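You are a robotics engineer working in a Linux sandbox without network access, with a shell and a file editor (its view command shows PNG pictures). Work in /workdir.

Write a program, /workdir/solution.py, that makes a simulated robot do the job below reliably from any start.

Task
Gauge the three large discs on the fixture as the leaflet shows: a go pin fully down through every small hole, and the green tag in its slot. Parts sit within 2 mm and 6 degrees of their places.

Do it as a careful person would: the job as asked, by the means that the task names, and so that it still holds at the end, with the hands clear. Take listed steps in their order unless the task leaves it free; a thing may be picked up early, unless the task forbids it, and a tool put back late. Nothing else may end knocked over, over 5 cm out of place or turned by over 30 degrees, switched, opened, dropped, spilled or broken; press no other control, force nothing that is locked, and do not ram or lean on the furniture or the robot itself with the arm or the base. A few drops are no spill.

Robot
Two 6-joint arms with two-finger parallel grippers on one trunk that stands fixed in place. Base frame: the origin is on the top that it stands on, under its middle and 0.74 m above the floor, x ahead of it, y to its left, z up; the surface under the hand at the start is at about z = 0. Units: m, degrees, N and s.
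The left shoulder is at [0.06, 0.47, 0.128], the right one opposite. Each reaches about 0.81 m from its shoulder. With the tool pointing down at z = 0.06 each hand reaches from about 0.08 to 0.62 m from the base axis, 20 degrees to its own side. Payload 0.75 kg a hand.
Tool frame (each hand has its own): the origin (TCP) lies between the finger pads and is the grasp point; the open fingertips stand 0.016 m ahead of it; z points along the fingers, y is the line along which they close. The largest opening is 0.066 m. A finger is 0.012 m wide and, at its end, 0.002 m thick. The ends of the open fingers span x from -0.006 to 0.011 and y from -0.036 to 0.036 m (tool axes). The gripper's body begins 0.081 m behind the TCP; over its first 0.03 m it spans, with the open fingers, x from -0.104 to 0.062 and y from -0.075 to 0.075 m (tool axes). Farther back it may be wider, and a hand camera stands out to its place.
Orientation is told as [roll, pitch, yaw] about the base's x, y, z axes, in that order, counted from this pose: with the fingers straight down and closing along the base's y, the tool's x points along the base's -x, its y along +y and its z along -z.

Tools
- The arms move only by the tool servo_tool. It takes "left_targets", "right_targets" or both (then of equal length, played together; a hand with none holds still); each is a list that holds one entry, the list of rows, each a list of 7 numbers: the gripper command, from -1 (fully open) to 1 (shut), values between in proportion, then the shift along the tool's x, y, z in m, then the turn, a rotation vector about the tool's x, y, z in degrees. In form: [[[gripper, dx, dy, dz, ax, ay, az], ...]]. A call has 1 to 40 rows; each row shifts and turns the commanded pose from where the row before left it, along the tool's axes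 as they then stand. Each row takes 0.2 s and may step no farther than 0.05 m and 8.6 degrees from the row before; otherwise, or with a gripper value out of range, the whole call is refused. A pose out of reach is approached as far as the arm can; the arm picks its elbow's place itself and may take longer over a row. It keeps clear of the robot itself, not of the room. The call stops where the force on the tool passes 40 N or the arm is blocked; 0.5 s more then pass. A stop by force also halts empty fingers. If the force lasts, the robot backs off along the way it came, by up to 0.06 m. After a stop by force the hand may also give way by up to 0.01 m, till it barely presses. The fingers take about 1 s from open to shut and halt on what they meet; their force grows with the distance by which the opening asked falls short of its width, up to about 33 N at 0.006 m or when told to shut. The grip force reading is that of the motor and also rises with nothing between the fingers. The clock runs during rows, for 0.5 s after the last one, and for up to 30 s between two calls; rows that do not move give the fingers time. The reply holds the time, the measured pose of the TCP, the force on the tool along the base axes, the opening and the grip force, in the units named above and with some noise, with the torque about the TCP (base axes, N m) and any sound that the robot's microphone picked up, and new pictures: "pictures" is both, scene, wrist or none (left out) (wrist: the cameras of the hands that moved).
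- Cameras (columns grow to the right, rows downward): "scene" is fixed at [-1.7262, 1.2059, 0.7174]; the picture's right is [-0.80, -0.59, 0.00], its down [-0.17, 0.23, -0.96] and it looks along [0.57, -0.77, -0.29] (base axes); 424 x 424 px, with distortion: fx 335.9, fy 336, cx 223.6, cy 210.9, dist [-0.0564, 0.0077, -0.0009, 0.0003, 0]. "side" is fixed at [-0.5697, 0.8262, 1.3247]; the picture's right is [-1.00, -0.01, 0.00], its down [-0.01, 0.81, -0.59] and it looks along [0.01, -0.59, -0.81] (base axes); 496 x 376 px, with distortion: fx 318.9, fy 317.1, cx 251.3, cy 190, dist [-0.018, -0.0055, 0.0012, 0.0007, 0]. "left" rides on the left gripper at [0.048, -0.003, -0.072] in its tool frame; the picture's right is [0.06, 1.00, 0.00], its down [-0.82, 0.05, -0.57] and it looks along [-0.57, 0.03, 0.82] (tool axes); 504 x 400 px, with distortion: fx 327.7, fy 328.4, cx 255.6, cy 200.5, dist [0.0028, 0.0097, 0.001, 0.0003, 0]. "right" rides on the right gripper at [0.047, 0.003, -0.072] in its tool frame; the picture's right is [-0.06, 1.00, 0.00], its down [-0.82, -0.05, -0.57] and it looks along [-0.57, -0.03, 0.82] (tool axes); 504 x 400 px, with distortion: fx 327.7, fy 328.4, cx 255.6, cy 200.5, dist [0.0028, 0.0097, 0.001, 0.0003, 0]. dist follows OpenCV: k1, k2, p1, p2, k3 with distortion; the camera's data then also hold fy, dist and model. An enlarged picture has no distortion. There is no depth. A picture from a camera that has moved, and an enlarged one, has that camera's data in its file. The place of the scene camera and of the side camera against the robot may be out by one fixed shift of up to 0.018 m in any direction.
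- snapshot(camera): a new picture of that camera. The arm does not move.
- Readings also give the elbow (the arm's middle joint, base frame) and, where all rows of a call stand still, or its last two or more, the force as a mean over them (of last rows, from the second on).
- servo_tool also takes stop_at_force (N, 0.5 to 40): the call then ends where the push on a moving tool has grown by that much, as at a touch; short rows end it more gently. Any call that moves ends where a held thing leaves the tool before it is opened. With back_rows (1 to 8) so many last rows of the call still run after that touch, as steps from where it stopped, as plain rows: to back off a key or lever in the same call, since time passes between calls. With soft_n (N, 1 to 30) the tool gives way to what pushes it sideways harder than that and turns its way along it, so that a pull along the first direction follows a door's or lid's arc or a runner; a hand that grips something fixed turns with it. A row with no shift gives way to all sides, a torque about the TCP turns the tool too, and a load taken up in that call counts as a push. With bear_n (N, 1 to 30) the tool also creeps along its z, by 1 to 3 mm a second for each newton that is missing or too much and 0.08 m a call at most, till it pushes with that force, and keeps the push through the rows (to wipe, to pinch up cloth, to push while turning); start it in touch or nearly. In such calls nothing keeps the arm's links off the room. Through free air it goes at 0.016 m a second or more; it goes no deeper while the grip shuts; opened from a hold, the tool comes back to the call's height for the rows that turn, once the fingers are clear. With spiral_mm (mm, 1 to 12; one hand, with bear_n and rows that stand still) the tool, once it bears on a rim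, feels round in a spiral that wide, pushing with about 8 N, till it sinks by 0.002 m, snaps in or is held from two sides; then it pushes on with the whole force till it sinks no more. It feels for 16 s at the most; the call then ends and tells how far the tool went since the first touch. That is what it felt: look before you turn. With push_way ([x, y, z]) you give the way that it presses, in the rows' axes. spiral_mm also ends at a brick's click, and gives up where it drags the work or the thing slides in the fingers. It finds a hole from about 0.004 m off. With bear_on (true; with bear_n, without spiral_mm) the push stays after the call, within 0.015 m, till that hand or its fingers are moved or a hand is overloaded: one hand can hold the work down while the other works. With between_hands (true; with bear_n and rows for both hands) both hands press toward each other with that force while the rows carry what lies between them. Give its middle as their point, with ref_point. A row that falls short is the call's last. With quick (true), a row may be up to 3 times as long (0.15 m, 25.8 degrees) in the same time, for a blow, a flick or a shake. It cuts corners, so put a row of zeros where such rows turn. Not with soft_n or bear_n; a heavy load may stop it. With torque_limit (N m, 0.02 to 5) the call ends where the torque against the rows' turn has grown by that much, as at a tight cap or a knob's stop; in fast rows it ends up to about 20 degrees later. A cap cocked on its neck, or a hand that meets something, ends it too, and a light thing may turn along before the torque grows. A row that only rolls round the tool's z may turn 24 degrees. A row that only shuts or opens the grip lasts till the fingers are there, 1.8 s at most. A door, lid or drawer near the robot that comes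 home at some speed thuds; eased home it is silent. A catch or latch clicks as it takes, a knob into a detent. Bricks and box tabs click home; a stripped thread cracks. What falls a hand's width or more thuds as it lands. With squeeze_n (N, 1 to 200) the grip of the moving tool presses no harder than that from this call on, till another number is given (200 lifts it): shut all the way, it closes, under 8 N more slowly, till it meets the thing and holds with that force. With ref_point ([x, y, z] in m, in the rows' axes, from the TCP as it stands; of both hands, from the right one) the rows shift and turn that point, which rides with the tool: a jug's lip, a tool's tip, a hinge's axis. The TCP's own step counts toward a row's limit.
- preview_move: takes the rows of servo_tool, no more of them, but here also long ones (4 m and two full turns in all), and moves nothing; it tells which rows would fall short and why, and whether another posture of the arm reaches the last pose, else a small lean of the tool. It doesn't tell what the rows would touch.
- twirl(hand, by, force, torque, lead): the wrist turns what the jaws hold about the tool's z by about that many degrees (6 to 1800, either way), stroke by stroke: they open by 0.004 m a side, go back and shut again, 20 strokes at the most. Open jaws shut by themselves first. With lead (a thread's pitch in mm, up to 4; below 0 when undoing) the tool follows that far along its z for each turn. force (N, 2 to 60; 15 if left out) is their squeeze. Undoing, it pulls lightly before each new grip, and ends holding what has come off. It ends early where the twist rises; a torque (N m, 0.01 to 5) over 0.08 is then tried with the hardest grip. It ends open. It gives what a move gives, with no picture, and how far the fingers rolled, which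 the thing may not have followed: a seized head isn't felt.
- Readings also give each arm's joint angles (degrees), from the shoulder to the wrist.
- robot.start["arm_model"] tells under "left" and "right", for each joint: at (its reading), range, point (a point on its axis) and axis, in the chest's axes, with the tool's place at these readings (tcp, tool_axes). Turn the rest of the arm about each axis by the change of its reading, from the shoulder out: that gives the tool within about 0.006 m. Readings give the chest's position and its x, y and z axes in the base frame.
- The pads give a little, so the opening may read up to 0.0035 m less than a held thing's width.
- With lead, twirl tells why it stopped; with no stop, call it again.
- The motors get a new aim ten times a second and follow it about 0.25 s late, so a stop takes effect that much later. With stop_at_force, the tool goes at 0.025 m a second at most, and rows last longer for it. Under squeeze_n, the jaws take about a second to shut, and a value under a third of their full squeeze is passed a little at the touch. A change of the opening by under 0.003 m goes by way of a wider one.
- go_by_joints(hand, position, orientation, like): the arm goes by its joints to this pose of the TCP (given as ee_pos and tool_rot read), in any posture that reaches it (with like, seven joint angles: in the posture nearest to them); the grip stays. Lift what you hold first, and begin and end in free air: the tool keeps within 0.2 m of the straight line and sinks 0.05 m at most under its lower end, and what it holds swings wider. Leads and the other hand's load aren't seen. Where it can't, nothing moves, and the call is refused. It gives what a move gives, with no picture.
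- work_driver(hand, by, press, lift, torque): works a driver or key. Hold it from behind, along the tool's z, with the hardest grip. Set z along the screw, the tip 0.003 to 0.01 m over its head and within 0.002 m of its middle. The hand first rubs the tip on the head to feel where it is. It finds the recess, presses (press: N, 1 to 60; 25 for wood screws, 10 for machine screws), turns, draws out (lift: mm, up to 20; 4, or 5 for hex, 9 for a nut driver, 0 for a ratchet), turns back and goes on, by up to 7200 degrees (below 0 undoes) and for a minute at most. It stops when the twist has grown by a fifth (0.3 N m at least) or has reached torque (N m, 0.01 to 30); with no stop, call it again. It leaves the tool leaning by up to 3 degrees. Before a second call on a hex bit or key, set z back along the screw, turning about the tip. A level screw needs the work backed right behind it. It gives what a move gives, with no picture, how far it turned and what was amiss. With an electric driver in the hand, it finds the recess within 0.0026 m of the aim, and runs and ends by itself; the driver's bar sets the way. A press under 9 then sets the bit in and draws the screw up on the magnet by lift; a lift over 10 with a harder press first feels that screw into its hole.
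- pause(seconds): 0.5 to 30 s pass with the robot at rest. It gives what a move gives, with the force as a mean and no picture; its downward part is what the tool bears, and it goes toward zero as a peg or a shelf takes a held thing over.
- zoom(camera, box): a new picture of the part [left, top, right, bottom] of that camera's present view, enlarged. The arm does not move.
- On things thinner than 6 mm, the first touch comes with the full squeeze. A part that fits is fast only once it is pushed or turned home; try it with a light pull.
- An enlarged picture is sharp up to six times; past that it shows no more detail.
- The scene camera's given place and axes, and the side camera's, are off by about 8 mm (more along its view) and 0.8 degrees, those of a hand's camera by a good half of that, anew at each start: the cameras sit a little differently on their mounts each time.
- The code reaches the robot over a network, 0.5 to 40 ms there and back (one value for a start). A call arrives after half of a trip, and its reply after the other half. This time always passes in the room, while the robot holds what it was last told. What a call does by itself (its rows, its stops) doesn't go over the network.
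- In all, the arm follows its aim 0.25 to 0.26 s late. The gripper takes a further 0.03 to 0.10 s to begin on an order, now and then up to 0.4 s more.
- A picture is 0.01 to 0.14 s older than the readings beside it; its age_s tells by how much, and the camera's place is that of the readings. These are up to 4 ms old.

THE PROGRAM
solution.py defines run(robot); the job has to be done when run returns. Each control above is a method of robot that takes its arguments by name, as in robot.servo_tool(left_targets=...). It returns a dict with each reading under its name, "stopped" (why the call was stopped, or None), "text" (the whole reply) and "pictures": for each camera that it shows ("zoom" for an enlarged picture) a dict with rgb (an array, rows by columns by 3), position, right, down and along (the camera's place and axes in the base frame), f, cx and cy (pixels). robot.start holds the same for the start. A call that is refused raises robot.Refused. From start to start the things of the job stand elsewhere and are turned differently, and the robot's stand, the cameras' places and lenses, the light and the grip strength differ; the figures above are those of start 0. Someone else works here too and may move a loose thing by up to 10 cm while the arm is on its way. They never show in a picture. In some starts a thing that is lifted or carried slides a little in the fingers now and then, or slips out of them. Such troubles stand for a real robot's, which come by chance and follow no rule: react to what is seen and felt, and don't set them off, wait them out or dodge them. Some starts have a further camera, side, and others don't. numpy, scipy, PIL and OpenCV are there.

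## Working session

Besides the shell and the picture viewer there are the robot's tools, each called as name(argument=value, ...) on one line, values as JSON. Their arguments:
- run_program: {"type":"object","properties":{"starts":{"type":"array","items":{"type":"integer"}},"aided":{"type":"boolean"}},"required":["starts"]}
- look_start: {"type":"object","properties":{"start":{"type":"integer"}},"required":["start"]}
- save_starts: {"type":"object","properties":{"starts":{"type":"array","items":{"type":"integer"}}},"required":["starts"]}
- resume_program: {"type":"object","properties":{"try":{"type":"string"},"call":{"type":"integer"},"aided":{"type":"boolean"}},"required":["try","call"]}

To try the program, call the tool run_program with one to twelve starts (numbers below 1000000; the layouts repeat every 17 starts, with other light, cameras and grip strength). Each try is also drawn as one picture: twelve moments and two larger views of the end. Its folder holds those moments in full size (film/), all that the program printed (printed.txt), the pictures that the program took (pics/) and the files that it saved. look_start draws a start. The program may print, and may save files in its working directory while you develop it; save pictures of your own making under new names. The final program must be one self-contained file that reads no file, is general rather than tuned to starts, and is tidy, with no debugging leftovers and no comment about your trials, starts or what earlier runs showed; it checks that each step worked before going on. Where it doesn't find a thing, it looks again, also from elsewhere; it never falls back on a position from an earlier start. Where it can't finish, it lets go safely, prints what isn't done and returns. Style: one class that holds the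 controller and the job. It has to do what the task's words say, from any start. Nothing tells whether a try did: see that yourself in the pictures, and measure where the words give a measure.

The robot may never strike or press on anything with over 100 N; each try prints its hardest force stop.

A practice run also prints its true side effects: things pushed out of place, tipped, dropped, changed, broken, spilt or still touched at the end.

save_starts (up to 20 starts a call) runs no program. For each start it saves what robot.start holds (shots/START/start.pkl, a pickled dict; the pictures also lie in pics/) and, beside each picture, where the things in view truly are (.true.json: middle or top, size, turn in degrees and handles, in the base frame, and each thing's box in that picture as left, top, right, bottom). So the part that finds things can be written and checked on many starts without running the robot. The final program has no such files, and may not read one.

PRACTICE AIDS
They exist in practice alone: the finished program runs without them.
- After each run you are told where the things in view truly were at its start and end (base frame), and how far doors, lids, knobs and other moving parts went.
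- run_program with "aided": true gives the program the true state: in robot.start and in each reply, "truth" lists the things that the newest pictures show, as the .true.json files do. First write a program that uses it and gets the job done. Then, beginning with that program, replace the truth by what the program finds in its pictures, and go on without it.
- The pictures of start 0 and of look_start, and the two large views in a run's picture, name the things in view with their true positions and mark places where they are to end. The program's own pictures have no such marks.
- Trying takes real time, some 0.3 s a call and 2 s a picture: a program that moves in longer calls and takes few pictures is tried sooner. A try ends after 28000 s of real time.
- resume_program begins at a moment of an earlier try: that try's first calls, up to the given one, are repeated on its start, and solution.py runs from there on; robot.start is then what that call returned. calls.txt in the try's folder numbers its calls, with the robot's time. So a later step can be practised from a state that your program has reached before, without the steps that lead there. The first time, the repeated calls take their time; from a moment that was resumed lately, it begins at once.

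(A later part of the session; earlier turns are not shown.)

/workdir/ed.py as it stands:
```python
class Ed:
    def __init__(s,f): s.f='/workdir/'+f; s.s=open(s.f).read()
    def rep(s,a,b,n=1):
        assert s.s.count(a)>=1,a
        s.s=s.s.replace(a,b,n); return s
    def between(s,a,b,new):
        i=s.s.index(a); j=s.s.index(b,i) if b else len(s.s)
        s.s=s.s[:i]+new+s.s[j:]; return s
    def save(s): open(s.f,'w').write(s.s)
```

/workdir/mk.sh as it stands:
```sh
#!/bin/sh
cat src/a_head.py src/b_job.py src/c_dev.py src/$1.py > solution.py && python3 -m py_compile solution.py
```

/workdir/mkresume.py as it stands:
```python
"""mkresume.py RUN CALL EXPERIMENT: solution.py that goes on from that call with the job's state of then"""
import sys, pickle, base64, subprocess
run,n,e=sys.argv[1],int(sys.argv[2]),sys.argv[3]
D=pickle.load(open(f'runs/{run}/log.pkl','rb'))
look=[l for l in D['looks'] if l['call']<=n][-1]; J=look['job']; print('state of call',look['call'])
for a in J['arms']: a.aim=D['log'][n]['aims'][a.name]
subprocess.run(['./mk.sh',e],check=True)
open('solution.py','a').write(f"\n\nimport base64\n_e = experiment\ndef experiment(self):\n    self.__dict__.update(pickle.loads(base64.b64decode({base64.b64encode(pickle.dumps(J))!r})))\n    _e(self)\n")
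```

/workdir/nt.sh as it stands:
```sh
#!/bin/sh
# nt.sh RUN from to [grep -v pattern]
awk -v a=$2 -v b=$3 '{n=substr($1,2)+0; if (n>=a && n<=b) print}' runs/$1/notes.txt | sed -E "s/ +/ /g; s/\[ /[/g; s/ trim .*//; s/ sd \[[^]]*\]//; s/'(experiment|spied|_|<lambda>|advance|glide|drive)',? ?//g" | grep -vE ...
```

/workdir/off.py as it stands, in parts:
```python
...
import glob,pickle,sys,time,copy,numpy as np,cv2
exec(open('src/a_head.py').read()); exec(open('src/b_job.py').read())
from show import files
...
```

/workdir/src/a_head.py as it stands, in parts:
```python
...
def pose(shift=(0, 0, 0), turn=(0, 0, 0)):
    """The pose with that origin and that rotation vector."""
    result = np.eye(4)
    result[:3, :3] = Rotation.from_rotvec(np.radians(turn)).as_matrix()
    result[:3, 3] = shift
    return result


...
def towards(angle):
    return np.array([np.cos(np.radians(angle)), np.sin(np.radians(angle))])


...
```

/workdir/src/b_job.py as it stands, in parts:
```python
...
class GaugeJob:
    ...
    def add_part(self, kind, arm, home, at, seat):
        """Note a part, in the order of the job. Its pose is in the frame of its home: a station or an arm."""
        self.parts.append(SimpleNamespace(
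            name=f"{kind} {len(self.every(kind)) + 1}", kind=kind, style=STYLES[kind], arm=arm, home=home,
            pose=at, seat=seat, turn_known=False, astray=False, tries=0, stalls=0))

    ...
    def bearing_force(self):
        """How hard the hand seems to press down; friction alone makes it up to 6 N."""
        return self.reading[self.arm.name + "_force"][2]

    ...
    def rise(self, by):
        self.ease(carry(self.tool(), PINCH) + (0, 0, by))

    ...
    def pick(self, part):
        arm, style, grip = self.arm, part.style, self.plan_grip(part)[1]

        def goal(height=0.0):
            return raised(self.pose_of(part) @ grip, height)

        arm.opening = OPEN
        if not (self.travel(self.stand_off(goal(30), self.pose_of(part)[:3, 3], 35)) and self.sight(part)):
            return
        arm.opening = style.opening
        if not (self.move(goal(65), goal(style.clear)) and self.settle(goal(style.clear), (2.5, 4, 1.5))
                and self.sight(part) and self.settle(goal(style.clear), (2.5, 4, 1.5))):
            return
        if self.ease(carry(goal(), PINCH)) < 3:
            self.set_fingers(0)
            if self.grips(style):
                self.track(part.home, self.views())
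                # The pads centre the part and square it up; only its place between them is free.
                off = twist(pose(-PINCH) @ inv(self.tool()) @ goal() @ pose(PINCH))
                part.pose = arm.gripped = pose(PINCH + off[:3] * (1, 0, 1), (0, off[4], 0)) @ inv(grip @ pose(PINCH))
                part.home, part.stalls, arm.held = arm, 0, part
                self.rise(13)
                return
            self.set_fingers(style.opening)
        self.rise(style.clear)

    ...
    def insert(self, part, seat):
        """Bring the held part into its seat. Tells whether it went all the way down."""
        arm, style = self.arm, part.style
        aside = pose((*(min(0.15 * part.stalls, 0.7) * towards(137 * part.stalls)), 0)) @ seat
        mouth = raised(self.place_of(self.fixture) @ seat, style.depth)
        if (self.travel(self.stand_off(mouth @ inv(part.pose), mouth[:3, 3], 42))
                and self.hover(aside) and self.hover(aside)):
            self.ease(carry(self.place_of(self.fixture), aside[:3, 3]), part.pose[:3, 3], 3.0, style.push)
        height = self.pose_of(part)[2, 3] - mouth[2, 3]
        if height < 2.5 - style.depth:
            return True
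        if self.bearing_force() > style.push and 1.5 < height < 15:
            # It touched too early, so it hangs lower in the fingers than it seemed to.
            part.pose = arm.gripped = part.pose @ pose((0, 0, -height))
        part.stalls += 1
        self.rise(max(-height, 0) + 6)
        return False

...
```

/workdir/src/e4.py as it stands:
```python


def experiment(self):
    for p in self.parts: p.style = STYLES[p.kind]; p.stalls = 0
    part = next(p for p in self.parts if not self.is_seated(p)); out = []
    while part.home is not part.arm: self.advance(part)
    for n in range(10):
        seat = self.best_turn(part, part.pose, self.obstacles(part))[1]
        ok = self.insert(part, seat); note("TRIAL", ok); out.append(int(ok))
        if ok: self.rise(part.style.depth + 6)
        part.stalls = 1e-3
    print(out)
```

```bash
cd /workdir && W=260 ./nt.sh 015_start12 0 640 "see |settle|ease \(\S+ \S+ -" ; python3 mkresume.py 013_start13 411 e4
```

```text
[0 p0] ===== tag 1 from stand t 609.6
[1 p0] PLAN tag cost 0.6 lean 30.0 heading -123.25 q [68. -18. 150. 42. 38. -88.] strain 0.07 gap 17.07
[10 p2] ease (0.9 0.8 39.2 F5) (1.0 -0.4 30.5 F4) (1.2 -0.3 22.6 F5) (1.1 0.3 14.2 F5) (0.4 -0.1 6.2 F5) (0.9 -1.1 -1.0 F4)
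[11 p2] fingers 0 1.3 22.1
[17 p5] held tag 1 null 66 6 1.06 best 66 6 1.06 moved [-0. 0. -0.2 -0. -1.2 -0. ] foot [5.5 0. 45.3] w 1.3
[20 p7] held tag 1 null 68 5 2.44 best 68 5 2.44 moved [-0.4 0. 0.6 -0. -0.4 -0. ] foot [5.6 0. 46.1] w 1.3
[31 p7] ease (-0.1 -0.2 19.9 F2) (-0.8 1.7 15.7 F3) (-0.8 1.6 14.3 F2) (-0.4 0.5 14.0 F4) (-0.1 -0.5 10.7 F4) (-0.2 -0.8 7.8 F3) (-0.3 -0.5 4.5 F3) (-0.4 -0.6 1.9 F3) (-0.4 -0.7 0.1 F6)
[31 p7] TRIAL True
[36 p9] held tag 1 null 71 2 2.3 best 71 2 2.3 moved [-0.4 0. 0.6 -0. -0.3 -0. ] foot [5.7 0. 46.1] w 1.3
[40 p11] held tag 55 null 66 7 2.03 best 66 7 2.03 moved [-0.4 0. 0.6 -0. -0.4 -0. ] foot [5.7 0. 46. ] w 1.3
[47 p11] ease (-0.5 -0.0 18.8 F1) (0.4 1.3 16.5 F3) (-0.2 1.1 13.5 F3) (0.3 -0.3 13.4 F3) (0.3 -0.4 9.5 F3) (0.4 -0.5 7.5 F4) (0.5 -0.4 3.6 F3) (-0.3 -0.3 0.8 F4)
[47 p11] TRIAL True
[52 p13] held tag 1 null 68 5 2.56 best 68 5 2.56 moved [-0.4 0. 0.6 -0. -0.3 -0. ] foot [5.7 0. 46.1] w 1.3
[56 p15] held tag 55 null 69 4 3.39 best 69 4 3.39 moved [-0.5 0. 0.7 -0. -0.2 -0. ] foot [5.7 0. 46.2] w 1.3
[64 p15] ease (-0.5 -0.1 19.8 F2) (-0.3 0.3 18.5 F3) (-0.3 -0.3 14.8 F4) (-0.0 -0.2 13.0 F4) (-0.4 -0.2 9.2 F4) (-0.1 -0.4 6.5 F3) (0.1 -0.1 2.7 F3) (-0.2 -0.2 0.6 F3)
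[64 p15] TRIAL True
[69 p17] held tag 1 null 68 5 2.42 best 68 5 2.42 moved [-0.4 0. 0.6 -0. -0.3 -0. ] foot [5.7 0. 46.1] w 1.3
[72 p19] held tag 55 null 66 7 1.37 best 66 7 1.37 moved [-0.3 0. 0.5 -0. -0.6 -0. ] foot [5.6 0. 45.9] w 1.3
[79 p19] ease (0.5 0.4 18.5 F3) (0.7 0.2 18.0 F5) (0.8 -1.1 17.9 F8) (0.9 -1.4 17.9 F8) (0.8 -1.3 16.5 F8) (0.6 -1.4 16.3 F7) (0.8 -0.7 14.8 F9)
[80 p19] TRIAL False
[83 p21] held tag 1 null 68 5 1.44 best 68 5 1.44 moved [0.5 0. 0. -0. -1.2 -0. ] foot [6. 0. 45.6] w 1.3
[86 p23] held tag SLID 55 null 67 5 6.74 best 70 3 2.91 moved [-0.1 0. 1.2 -0. -0.1 -0. ] foot [6.2 0. 46.6] w 1.3
[94 p23] ease (0.5 0.3 18.4 F2) (-0.1 1.5 16.1 F3) (0.2 0.5 16.0 F4) (0.2 -0.2 14.4 F5) (0.5 -1.2 14.2 F5) (0.6 -2.2 14.2 F7) (0.6 -2.8 14.3 F10)
[95 p23] TRIAL False
[98 p25] held tag 1 null 70 2 0.37 best 70 2 0.37 moved [-0.1 0. 0.2 -0. 0.5 -0. ] foot [6.4 0. 46.7] w 1.3
[104 p27] held tag 1 null 66 6 0.82 best 66 6 0.82 moved [-0.2 0. 0.3 -0. 0.6 -0. ] foot [6.4 0. 46.8] w 1.3
[114 p27] ease (0.1 0.3 17.5 F1) (0.1 0.3 17.3 F4) (0.2 0.1 14.2 F4) (0.3 -0.3 11.4 F4) (0.2 -0.3 7.9 F4) (-0.1 -0.4 5.6 F4) (-0.4 -0.4 2.6 F3) (-0.2 -0.4 0.9 F5)
[114 p27] TRIAL True
[119 p29] held tag 1 null 72 1 0.35 best 72 1 0.35 moved [-0.1 0. 0.1 -0. 0.4 -0. ] foot [6.4 0. 46.7] w 1.3
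[123 p31] held tag 1 null 67 5 0.27 best 67 5 0.27 moved [-0.1 0. 0.2 -0. 0.4 -0. ] foot [6.4 0. 46.7] w 1.3
[135 p31] ease (0.4 -0.6 18.5 F3) (0.1 0.2 16.2 F3) (0.2 0.7 13.9 F3) (0.2 -0.5 12.6 F4) (-0.1 -0.3 10.5 F4) (-0.4 -0.4 7.8 F4) (-0.1 -0.3 4.7 F4) (-0.1 -0.4 1.3 F4) (-0.2 -0.3 -0.2 F5)
[135 p31] TRIAL True
[140 p33] held tag 1 null 71 1 0.43 best 71 1 0.43 moved [-0.1 0. 0.2 -0. 0.3 -0. ] foot [6.3 0. 46.8] w 1.3
[143 p35] held tag 1 null 67 6 0.51 best 67 6 0.51 moved [0.1 0. -0.3 -0. -0.1 -0. ] foot [6.3 0. 46.3] w 1.3
[154 p35] ease (-0.5 -0.3 17.8 F1) (-0.9 0.6 16.1 F4) (-0.5 -0.1 14.8 F4) (-0.4 -0.2 12.2 F4) (-0.5 -0.1 9.2 F4) (-0.3 -0.3 6.2 F4) (-0.4 -0.2 3.2 F5) (-0.4 -0.2 1.3 F4) (-0.4 -0.7 0.4 F8)
[154 p35] TRIAL True
[160 p37] held tag 1 null 71 1 0.29 best 71 1 0.29 moved [0. 0. 0. -0. 0.2 -0. ] foot [6.4 0. 46.6] w 1.3
[164 p39] held tag 1 null 70 3 0.29 best 70 3 0.29 moved [-0.1 0. 0.1 -0. 0.2 -0. ] foot [6.3 0. 46.7] w 1.3
[176 p39] ease (0.0 -0.1 18.0 F1) (-0.3 0.8 16.3 F3) (-0.2 0.6 13.7 F5) (-0.1 -0.5 11.5 F3) (0.1 -0.4 9.4 F4) (-0.3 -0.1 6.4 F3) (-0.2 -0.2 4.5 F4) (0.1 -0.3 1.3 F4) (-0.1 -0.2 0.2 F6)
[176 p39] TRIAL True
[181 p41] held tag 55 null 65 8 0.42 best 65 8 0.42 moved [-0.1 0. 0.1 -0. 0.2 -0. ] foot [6.3 0. 46.7] w 1.3
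[186 p43] held tag 55 null 65 8 0.21 best 65 8 0.21 moved [-0.1 0. 0.1 -0. 0.2 -0. ] foot [6.3 0. 46.7] w 1.3
[202 p43] ease (0.5 -0.4 17.0 F2) (0.4 -0.7 15.7 F4) (0.7 -1.2 14.0 F7) (0.7 -1.5 13.9 F9) (0.6 -1.6 14.0 F9) (0.6 -1.7 14.0 F9) (-0.3 -0.2 12.6 F0) (-0.3 0.2 10.5 F4) (-0.3 -0.1 9.2 F5) (-0.5 -0.1 6.1 F5) (-0.4 -0.3 4.0 F5) (-0.3 -0.1 2.7 F5) (-0.2 -0.1 0.0 F
[202 p43] TRIAL True
state of call 411
```

resume_program(try="013_start13", call=411, aided=true)

```text
start 13: the program ran to its end; ended at 814 s after 235 calls; force stops 0; side effects: hg tag is still touched; picture: runs/016_start13/film.png
truly, at the start (base frame, m): gauged tag middle [0.23, 0.218, 0.041], turned -84.0 degrees; large flange disc middle [0.147, 0.287, 0.027], turned -32.0 degrees; go pin middle [0.251, -0.322, 0.03], turned -94.0 degrees; go pin middle [0.249, -0.358, 0.03], turned -94.0 degrees; go pin middle [0.246, -0.394, 0.03], turned -94.0 degrees; large flange disc middle [0.156, 0.208, 0.027], turned 31.0 degrees; go pin middle [0.287, -0.325, 0.03], turned -94.0 degrees; go pin middle [0.285, -0.361, 0.03], turned -94.0 degrees; go pin middle [0.282, -0.397, 0.03], turned -94.0 degrees; large flange disc middle [0.222, 0.295, 0.027], turned -76.0 degrees; go pin middle [0.323, -0.328, 0.03], turned -94.0 degrees; go pin middle [0.32, -0.364, 0.03], turned -94.0 degrees; go pin middle [0.318, -0.399, 0.03], turned -94.0 degrees; thumb nut middle [0.328, 0.555, 0.008], turned -90.0 degrees; thumb nut middle [0.328, 0.62, 0.008], turned -90.0 degrees; gearbox cover middle [0.233, 0.585, 0.008], turned -86.0 degrees
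truly, at the end (base frame, m): gauged tag middle [0.268, -0.175, 0.069], turned -90.0 degrees; large flange disc middle [0.258, -0.03, 0.035], turned 0.0 degrees; large flange disc middle [0.258, -0.11, 0.035], turned 0.0 degrees; large flange disc middle [0.258, 0.05, 0.035], turned -120.0 degrees; go pin middle [0.25, -0.124, 0.044], turned -102.0 degrees; go pin middle [0.274, -0.11, 0.044], turned -42.0 degrees; gauge fixture middle [0.258, -0.06, 0.02], turned -90.0 degrees; pin rack middle [0.285, -0.36, 0.009], turned -94.0 degrees; leaflet middle [0.478, 0.038, 0.133], turned -102.0 degrees; disc stand middle [0.187, 0.25, 0.016], turned -84.0 degrees
[0, 1, 1, 0, 1, 0, 1, 1, 0, 1]
calls 235 pictures 43 time 813.8
```

```bash
cd /workdir && W=260 ./nt.sh 016_start13 0 640 "see |settle|ease \(\S+ \S+ -"
```

```text
[0 p0] ===== tag 1 from stand t 520.7
[1 p0] PLAN tag cost 1.03 lean 35.0 heading -82.52 q [36. -14. 149. 55. 31. -91.] strain 0.09 gap 17.01
[12 p2] ease (-0.5 -0.1 37.2 F2) (-1.5 0.4 29.4 F4) (-1.8 -0.1 21.0 F4) (-0.6 -1.0 13.2 F5) (-1.2 -0.8 5.5 F4) (0.9 0.3 -1.1 F3)
[13 p2] fingers 0 1.3 33.0
[19 p5] held tag 55 null 56 9 0.82 best 56 9 0.82 moved [-0.3 0. 0.1 -0. 0.3 0. ] foot [7.6 0. 46.1] w 1.3
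[27 p7] held tag 55 null 56 9 1.51 best 56 9 1.51 moved [0.2 0. -0.5 -0. 0.5 0. ] foot [8.3 0. 45.4] w 1.3
[37 p7] ease (-0.8 -0.0 16.3 F2) (-0.6 0.5 14.6 F3) (-0.2 -0.2 14.9 F3) (0.0 -1.5 13.9 F5) (0.1 -2.3 13.6 F5) (0.2 -2.0 13.0 F10)
[38 p7] TRIAL False
[41 p9] held tag 55 null 52 6 3.81 best 52 6 3.81 moved [0.2 0. 0.8 -0. 3.6 0. ] foot [10.3 0. 46.4] w 1.3
[47 p11] held tag 55 null 48 10 3.96 best 48 10 3.96 moved [0.1 0. 0.9 -0. 3.6 0. ] foot [10.2 0. 46.4] w 1.3
[62 p11] ease (0.1 -0.7 18.9 F2) (0.2 0.8 15.1 F2) (-0.3 0.5 14.5 F2) (-0.1 -0.3 13.0 F3) (0.1 -0.5 9.9 F3) (0.2 -0.6 8.6 F5) (0.1 0.1 5.6 F4) (-0.3 0.3 2.5 F3) (0.3 -0.5 2.0 F4) (0.2 -0.6 1.8 F8) (0.5 -0.8 1.7 F12)
[62 p11] TRIAL True
[68 p13] held tag 55 null 47 11 4.4 best 47 11 4.4 moved [0.2 0. 0.9 -0. 3.9 0. ] foot [10.5 0. 46.4] w 1.3
[73 p15] held tag 55 null 55 3 5.16 best 55 3 5.16 moved [0.1 0. 1. -0. 3.8 0. ] foot [10.3 0. 46.6] w 1.3
[80 p15] ease (0.1 -0.3 17.8 F2) (-0.6 0.6 14.1 F2) (-0.2 0.3 11.7 F3) (-0.3 -0.2 9.0 F4) (-0.2 -0.0 6.5 F4) (-0.4 -0.3 2.9 F4) (-0.4 -0.6 1.0 F8)
[80 p15] TRIAL True
[86 p17] held tag 55 null 51 7 4.93 best 51 7 4.93 moved [0.1 0. 1. -0. 3.9 0. ] foot [10.4 0. 46.5] w 1.3
[92 p19] held tag 55 null 55 3 5.03 best 55 3 5.03 moved [0.1 0. 1. -0. 3.9 0. ] foot [10.4 0. 46.5] w 1.3
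[106 p19] ease (-0.6 -0.1 20.3 F2) (-1.0 0.3 18.9 F3) (-1.2 0.2 16.6 F4) (-0.8 -0.4 14.6 F5) (-0.2 -1.1 14.3 F5) (-0.1 -2.1 14.2 F7) (0.0 -2.4 14.1 F7) (0.3 -1.0 10.3 F7) (0.3 0.1 8.2 F8) (0.3 0.1 8.2 F8) (0.3 -0.0 8.1 F8) (0.5 0.5 6.7 F9)
[108 p19] TRIAL False
[111 p21] held tag SLID 55 null 35 16 2.19 best 56 11 0.7 moved [-0. 0. 0. -0. -4.4 0. ] foot [4.8 0. 46.3] w 1.3
[117 p23] held tag 1 null 64 3 0.07 best 64 3 0.07 moved [0. -0. -0. -0. -0. 0.] foot [4.8 0. 46.3] w 1.3
[129 p23] ease (0.1 -0.8 20.0 F4) (0.2 0.2 16.8 F4) (-0.1 0.8 13.1 F3) (0.2 0.3 12.6 F4) (0.0 0.7 8.0 F3) (-0.1 0.8 4.2 F1) (0.2 -0.2 3.2 F4) (0.2 -0.2 1.7 F4) (0.5 -0.4 1.1 F10)
[129 p23] TRIAL True
[135 p25] held tag 55 null 58 9 0.43 best 58 9 0.43 moved [-0. 0. 0. -0. 0.1 0. ] foot [4.9 0. 46.3] w 1.3
[140 p27] held tag 1 null 65 2 0.05 best 65 2 0.05 moved [0. -0. -0. -0. 0.2 0. ] foot [5. 0. 46.3] w 1.3
[149 p27] ease (-0.5 -0.6 19.4 F1) (-1.1 0.1 17.4 F3) (-1.0 -0.2 14.9 F3) (-0.4 -1.2 13.9 F5) (0.2 -2.6 13.5 F10)
[150 p27] TRIAL False
[153 p29] held tag 55 null 61 7 0.52 best 61 7 0.52 moved [-0. 0. -0.1 -0. -0.3 0. ] foot [4.6 0. 46.2] w 1.3
[158 p31] held tag 55 null 58 9 0.38 best 58 9 0.38 moved [-0. 0. -0.1 -0. -0.2 0. ] foot [4.6 0. 46.2] w 1.3
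[170 p31] ease (-0.3 0.5 16.4 F1) (-0.7 1.0 14.3 F1) (-0.7 0.9 13.4 F1) (-0.8 1.0 9.5 F-1) (-0.3 0.1 8.0 F3) (0.2 -0.1 7.7 F5) (0.2 -0.3 4.3 F4) (0.1 -0.2 1.8 F4) (0.2 -0.3 1.4 F10)
[170 p31] TRIAL True
[176 p33] held tag 55 null 60 7 0.37 best 60 7 0.37 moved [-0.1 0. 0.1 -0. -0.1 0. ] foot [4.7 0. 46.4] w 1.3
[181 p35] held tag 55 null 57 10 0.37 best 57 10 0.37 moved [-0. 0. -0.1 -0. -0.1 0. ] foot [4.7 0. 46.2] w 1.3
[194 p35] ease (-0.9 -0.2 17.5 F1) (-0.6 -0.0 16.0 F5) (-0.7 0.3 11.8 F1) (0.1 0.1 9.6 F2) (0.1 -0.3 7.3 F5) (0.1 0.4 3.3 F3) (0.0 0.2 1.4 F4) (0.1 -0.2 1.1 F4) (0.4 -0.6 1.0 F11)
[194 p35] TRIAL True
[200 p37] held tag 55 null 59 8 3.41 best 59 8 3.41 moved [0.5 0. 0.7 -0. -1. 0. ] foot [4.6 0. 47. ] w 1.3
[203 p39] held tag 55 null 57 10 0.22 best 57 10 0.22 moved [0.1 0. 0.1 -0. 0.2 0. ] foot [5. 0. 46.4] w 1.3
[212 p39] ease (0.2 0.1 20.7 F3) (0.1 0.7 18.8 F3) (0.5 0.2 18.3 F5) (0.6 0.6 15.1 F4) (1.1 -0.7 15.1 F7) (1.2 -1.2 15.1 F11)
[213 p39] TRIAL False
[216 p41] held tag 55 null 59 8 0.33 best 59 8 0.33 moved [-0. 0. -0. -0. 0.6 0. ] foot [5.2 0. 46.2] w 1.3
[221 p43] held tag 1 null 65 4 2.49 best 65 4 2.49 moved [0.3 -0. 0.7 -0. 2. 0. ] foot [6.4 0. 46.9] w 1.3
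[232 p43] ease (0.4 -0.5 18.6 F0) (-0.5 1.0 15.2 F3) (-0.6 0.6 13.3 F3) (-0.2 0.3 12.5 F4) (0.1 -0.4 11.5 F4) (-0.2 0.3 8.6 F4) (-0.1 0.5 4.3 F3) (0.0 -0.5 3.2 F4) (-0.1 -0.4 1.0 F6) (0.2 -0.6 0.9 F10)
[232 p43] TRIAL True
```

```bash
cd /workdir && python3 - <<'E'
from ed import Ed
b=Ed('src/b_job.py')
b.rep("tries=0, stalls=0","tries=0, stalls=[]").rep("arm, 0, part","arm, [], part")
b.rep("min(0.15 * part.stalls, 0.7) * towards(137 * part.stalls)","min(0.12 * len(part.stalls), 0.7) * towards(137 * len(part.stalls))")
b.between("        if self.bearing_force() > style.push and 1.5","        self.rise(max(-height",'''        if self.bearing_force() > 7:
            if part.stalls and abs(height - part.stalls[-1]) < 1.2 and 1.5 < abs(height) < 12:
                # Twice stopped at the same wrong height: it sits that much higher or lower in the fingers.
                part.pose = arm.gripped = part.pose @ pose((0, 0, -height))
            part.stalls.append(height)
''').save()
Ed('src/e4.py').rep("p.stalls = 0","p.stalls = []").rep("part.stalls = 1e-3","part.stalls = [0]").save()
E
python3 mkresume.py 013_start12 340 e4
```

```text
state of call 340
```

resume_program(try="013_start12", call=340, aided=true)

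```text
start 12: the program ran to its end; ended at 657 s after 219 calls; force stops 0; side effects: hg pin7 is still touched; picture: runs/017_start12/film.png
truly, at the start (base frame, m): gauged tag middle [0.074, 0.2, 0.041], turned -123.0 degrees; pin rack middle [0.128, -0.314, 0.009], turned -82.0 degrees; gearbox cover middle [0.133, 0.585, 0.008], turned -86.0 degrees; ring gear middle [0.228, 0.73, 0.009], turned -98.0 degrees; gauge fixture middle [0.158, -0.06, 0.02], turned -90.0 degrees
truly, at the end (base frame, m): gauged tag middle [0.074, 0.2, 0.041], turned -123.0 degrees; large flange disc middle [0.158, -0.03, 0.035], turned -120.0 degrees; go pin middle [0.15, -0.043, 0.044], turned -108.0 degrees; large flange disc middle [0.158, -0.109, 0.035], turned 0.0 degrees; go pin middle [0.174, -0.03, 0.044], turned -39.0 degrees; go pin middle [0.23, 0.063, 0.006], turned 34.0 degrees; large flange disc middle [0.158, 0.05, 0.035], turned -120.0 degrees; go pin middle [0.15, -0.095, 0.069], turned -55.0 degrees; go pin middle [0.15, -0.016, 0.044], turned -61.0 degrees; gauge fixture middle [0.158, -0.06, 0.02], turned -90.0 degrees; pin rack middle [0.128, -0.313, 0.009], turned -81.0 degrees; thumb nut middle [0.228, 0.555, 0.008], turned -90.0 degrees; gearbox cover middle [0.133, 0.585, 0.008], turned -86.0 degrees; thumb nut middle [0.228, 0.62, 0.008], turned -90.0 degrees; disc stand middle [0.061, 0.254, 0.016], turned -123.0 degrees; leaflet middle [0.414, 0.053, 0.133], turned -99.0 degrees
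[1, 1, 1, 1, 1, 1, 1, 1, 1, 1]
calls 219 pictures 43 time 657.1
```

```bash
cd /workdir && W=260 ./nt.sh 017_start12 0 640 "see |settle|ease \(\S+ \S+ -|TRIAL"
```

```text
[0 p0] ===== pin 7 from rack t 428.9
[1 p0] PLAN pin cost 0.61 lean 10.0 heading 58.29 q [55. -27. 153. 1. 44. -4.] strain 0.1 gap 11.92
[10 p2] ease (-0.3 0.6 33.3 F4) (0.2 1.2 25.8 F4) (-0.1 0.9 17.8 F4) (-0.8 -0.2 9.9 F4) (0.2 0.2 1.7 F5) (0.5 0.5 -1.6 F4)
[11 p2] fingers 0 10.6 22.1
[17 p5] held pin 1 null 82 2 0.2 best 82 2 0.2 moved [-0. -0. -0.1 0. 0.3 -0. ] foot [8.6 -0.1 41.5] w 10.6
[20 p7] held pin 55 null 76 8 0.3 best 76 8 0.3 moved [-0.1 -0. 0.1 0. 0.5 -0. ] foot [8.7 -0.1 41.7] w 10.6
[30 p7] ease (0.3 0.3 23.4 F1) (0.1 -1.0 20.0 F4) (-0.1 -0.9 17.1 F4) (-0.2 -0.4 14.8 F4) (0.0 -0.0 11.3 F5) (-0.2 0.1 8.9 F6) (-0.1 0.1 6.5 F5) (-0.0 0.0 4.3 F5) (-0.3 0.2 0.4 F5)
[36 p9] held pin 1 null 78 6 0.2 best 78 6 0.2 moved [0. -0. -0. 0.1 0.1 -0. ] foot [8.6 -0.1 41.6] w 10.6
[40 p11] held pin 55 null 74 10 0.15 best 74 10 0.15 moved [-0.1 -0. 0.1 -0. 0.5 0. ] foot [8.7 -0. 41.7] w 10.6
[50 p11] ease (-0.4 0.2 21.1 F2) (-0.8 -0.6 18.6 F4) (-0.7 -0.5 16.3 F4) (-0.7 -0.6 12.5 F5) (-0.2 -0.1 10.0 F4) (0.1 -0.1 6.7 F4) (0.0 -0.3 3.9 F4) (0.0 -0.0 1.1 F4) (0.1 -0.0 0.0 F12)
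[57 p13] held pin 1 null 83 2 0.09 best 83 2 0.09 moved [-0. -0. -0.1 0. 0.8 -0. ] foot [8.9 -0. 41.5] w 10.6
[61 p15] held pin 55 null 76 11 0.17 best 76 11 0.17 moved [-0.1 -0. 0.1 0. 1.1 -0. ] foot [9. -0. 41.6] w 10.6
[71 p15] ease (-0.6 -0.1 23.1 F3) (-0.9 -1.4 20.1 F4) (-0.7 -0.3 16.8 F4) (-0.2 0.8 14.1 F4) (-0.1 0.1 11.9 F4) (0.2 -0.2 8.9 F5) (-0.1 0.0 6.3 F4) (0.2 0.0 2.2 F4) (0.2 -0.2 0.1 F5)
[77 p17] held pin 1 null 80 7 0.35 best 80 7 0.35 moved [-0. -0. -0.2 0. 0.9 -0. ] foot [9. -0. 41.3] w 10.6
[80 p19] held pin 55 null 69 18 0.51 best 69 18 0.51 moved [-0.2 -0. 0.2 0.1 1.2 -0. ] foot [9. -0.1 41.7] w 10.6
[89 p19] ease (-0.2 0.2 23.7 F4) (-0.3 -0.6 21.2 F4) (0.0 -0.7 18.0 F4) (-0.1 -0.4 15.3 F4) (0.3 -0.3 12.7 F4) (0.1 0.1 10.2 F4) (0.0 -0.2 6.0 F4) (0.1 -0.3 3.4 F4) (0.2 -0.2 0.4 F6)
[95 p21] held pin 55 null 79 8 0.24 best 79 8 0.24 moved [-0. -0. -0.1 0.1 0.9 -0. ] foot [8.9 -0.1 41.5] w 10.6
[99 p23] held pin 55 null 76 11 0.46 best 76 11 0.46 moved [-0.1 -0. 0.1 0.1 1.1 -0. ] foot [9. -0.1 41.7] w 10.6
[107 p23] ease (-0.4 0.0 22.7 F2) (-1.0 -1.0 19.6 F4) (-0.6 -0.3 16.6 F3) (-0.3 -0.0 14.5 F4) (-0.4 -0.1 11.7 F5) (-0.1 -0.2 7.9 F5) (0.0 -0.3 5.2 F5) (0.1 -0.3 2.5 F4) (0.1 -0.1 0.1 F8)
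[114 p25] held pin 1 null 83 4 0.25 best 83 4 0.25 moved [-0. -0. -0.1 0.1 0.9 -0. ] foot [9. -0.1 41.5] w 10.6
[118 p27] held pin 55 null 73 15 5.83 best 73 15 5.83 moved [0.7 -0. 0.9 -0.1 0.9 0. ] foot [9.7 0. 42.5] w 10.6
[128 p27] ease (0.0 0.2 22.6 F3) (-0.9 -1.4 19.6 F4) (-0.3 -0.4 17.0 F4) (-0.1 -0.1 13.9 F4) (0.0 -0.2 10.3 F5) (0.0 -0.3 8.3 F4) (0.1 -0.4 4.5 F4) (-0.1 -0.4 1.7 F4) (0.1 -0.1 1.1 F10)
[135 p29] held pin SLID 55 null 86 6 5.26 best 88 6 1.02 moved [0.4 -0. 1.5 0. 2.4 -0. ] foot [10.4 -0. 42.9] w 10.6
[138 p31] held pin 55 null 80 15 0.1 best 80 15 0.1 moved [-0.1 -0. 0.1 -0. 0.3 0. ] foot [10.5 0. 43. ] w 10.6
[151 p31] ease (0.1 -0.7 21.9 F2) (0.0 -1.1 19.9 F4) (0.5 -0.6 17.3 F4) (0.3 -0.3 13.8 F3) (0.2 0.1 11.9 F7) (0.3 -0.1 9.0 F5) (0.3 -0.3 6.7 F4) (0.3 -0.3 3.7 F5) (0.2 -0.2 1.3 F4) (0.2 0.0 0.2 F9)
[158 p33] held pin 1 null 90 5 0.02 best 90 5 0.02 moved [-0. 0. -0. -0. 0.2 0. ] foot [10.5 0. 42.8] w 10.6
[162 p35] held pin 55 null 87 9 0.22 best 87 9 0.22 moved [-0.1 0. 0.1 -0.1 0.5 0. ] foot [10.6 0.1 42.9] w 10.6
[173 p35] ease (-0.6 0.5 23.0 F3) (-1.2 -0.1 20.1 F4) (-1.2 0.1 17.3 F5) (-0.3 -0.1 14.8 F4) (0.1 0.2 12.3 F6) (0.3 0.2 9.6 F4) (0.1 0.2 7.0 F4) (0.3 0.2 4.1 F4) (0.2 0.1 0.8 F4)
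[179 p37] held pin 1 null 100 0 2.83 best 100 0 2.83 moved [0.5 0. 0.6 -0. 1.6 0. ] foot [11.9 0. 43.3] w 10.6
[183 p39] held pin 55 null 84 16 2.55 best 84 16 2.55 moved [0.5 -0. 0.6 -0. 1.7 0. ] foot [12. 0. 43.2] w 10.6
[195 p39] ease (-0.3 0.6 22.7 F2) (-0.7 -0.9 19.0 F3) (-0.4 -0.1 16.0 F4) (-0.1 -0.1 13.0 F5) (-0.1 -0.6 10.6 F5) (-0.1 -0.6 7.5 F5) (0.1 -0.9 4.5 F5) (-0.3 -0.8 1.9 F6) (0.1 -0.2 0.9 F10)
[202 p41] held pin 55 null 98 3 3.59 best 98 3 3.59 moved [0.6 0. 0.6 0. 3.7 -0. ] foot [13.1 0. 42.9] w 10.6
[205 p43] held pin SLID 55 null 89 13 3.69 best 91 11 2.05 moved [0.3 0. 1.1 0. 4. -0. ] foot [13.1 -0. 43.3] w 10.6
[216 p43] ease (0.2 -0.0 21.1 F2) (-0.4 -1.6 18.2 F4) (-0.2 -0.9 15.2 F4) (0.1 -0.4 12.1 F4) (-0.1 0.1 9.0 F5) (-0.1 0.3 6.8 F4) (-0.3 -0.1 3.8 F4) (-0.0 -0.2 0.7 F4)
```

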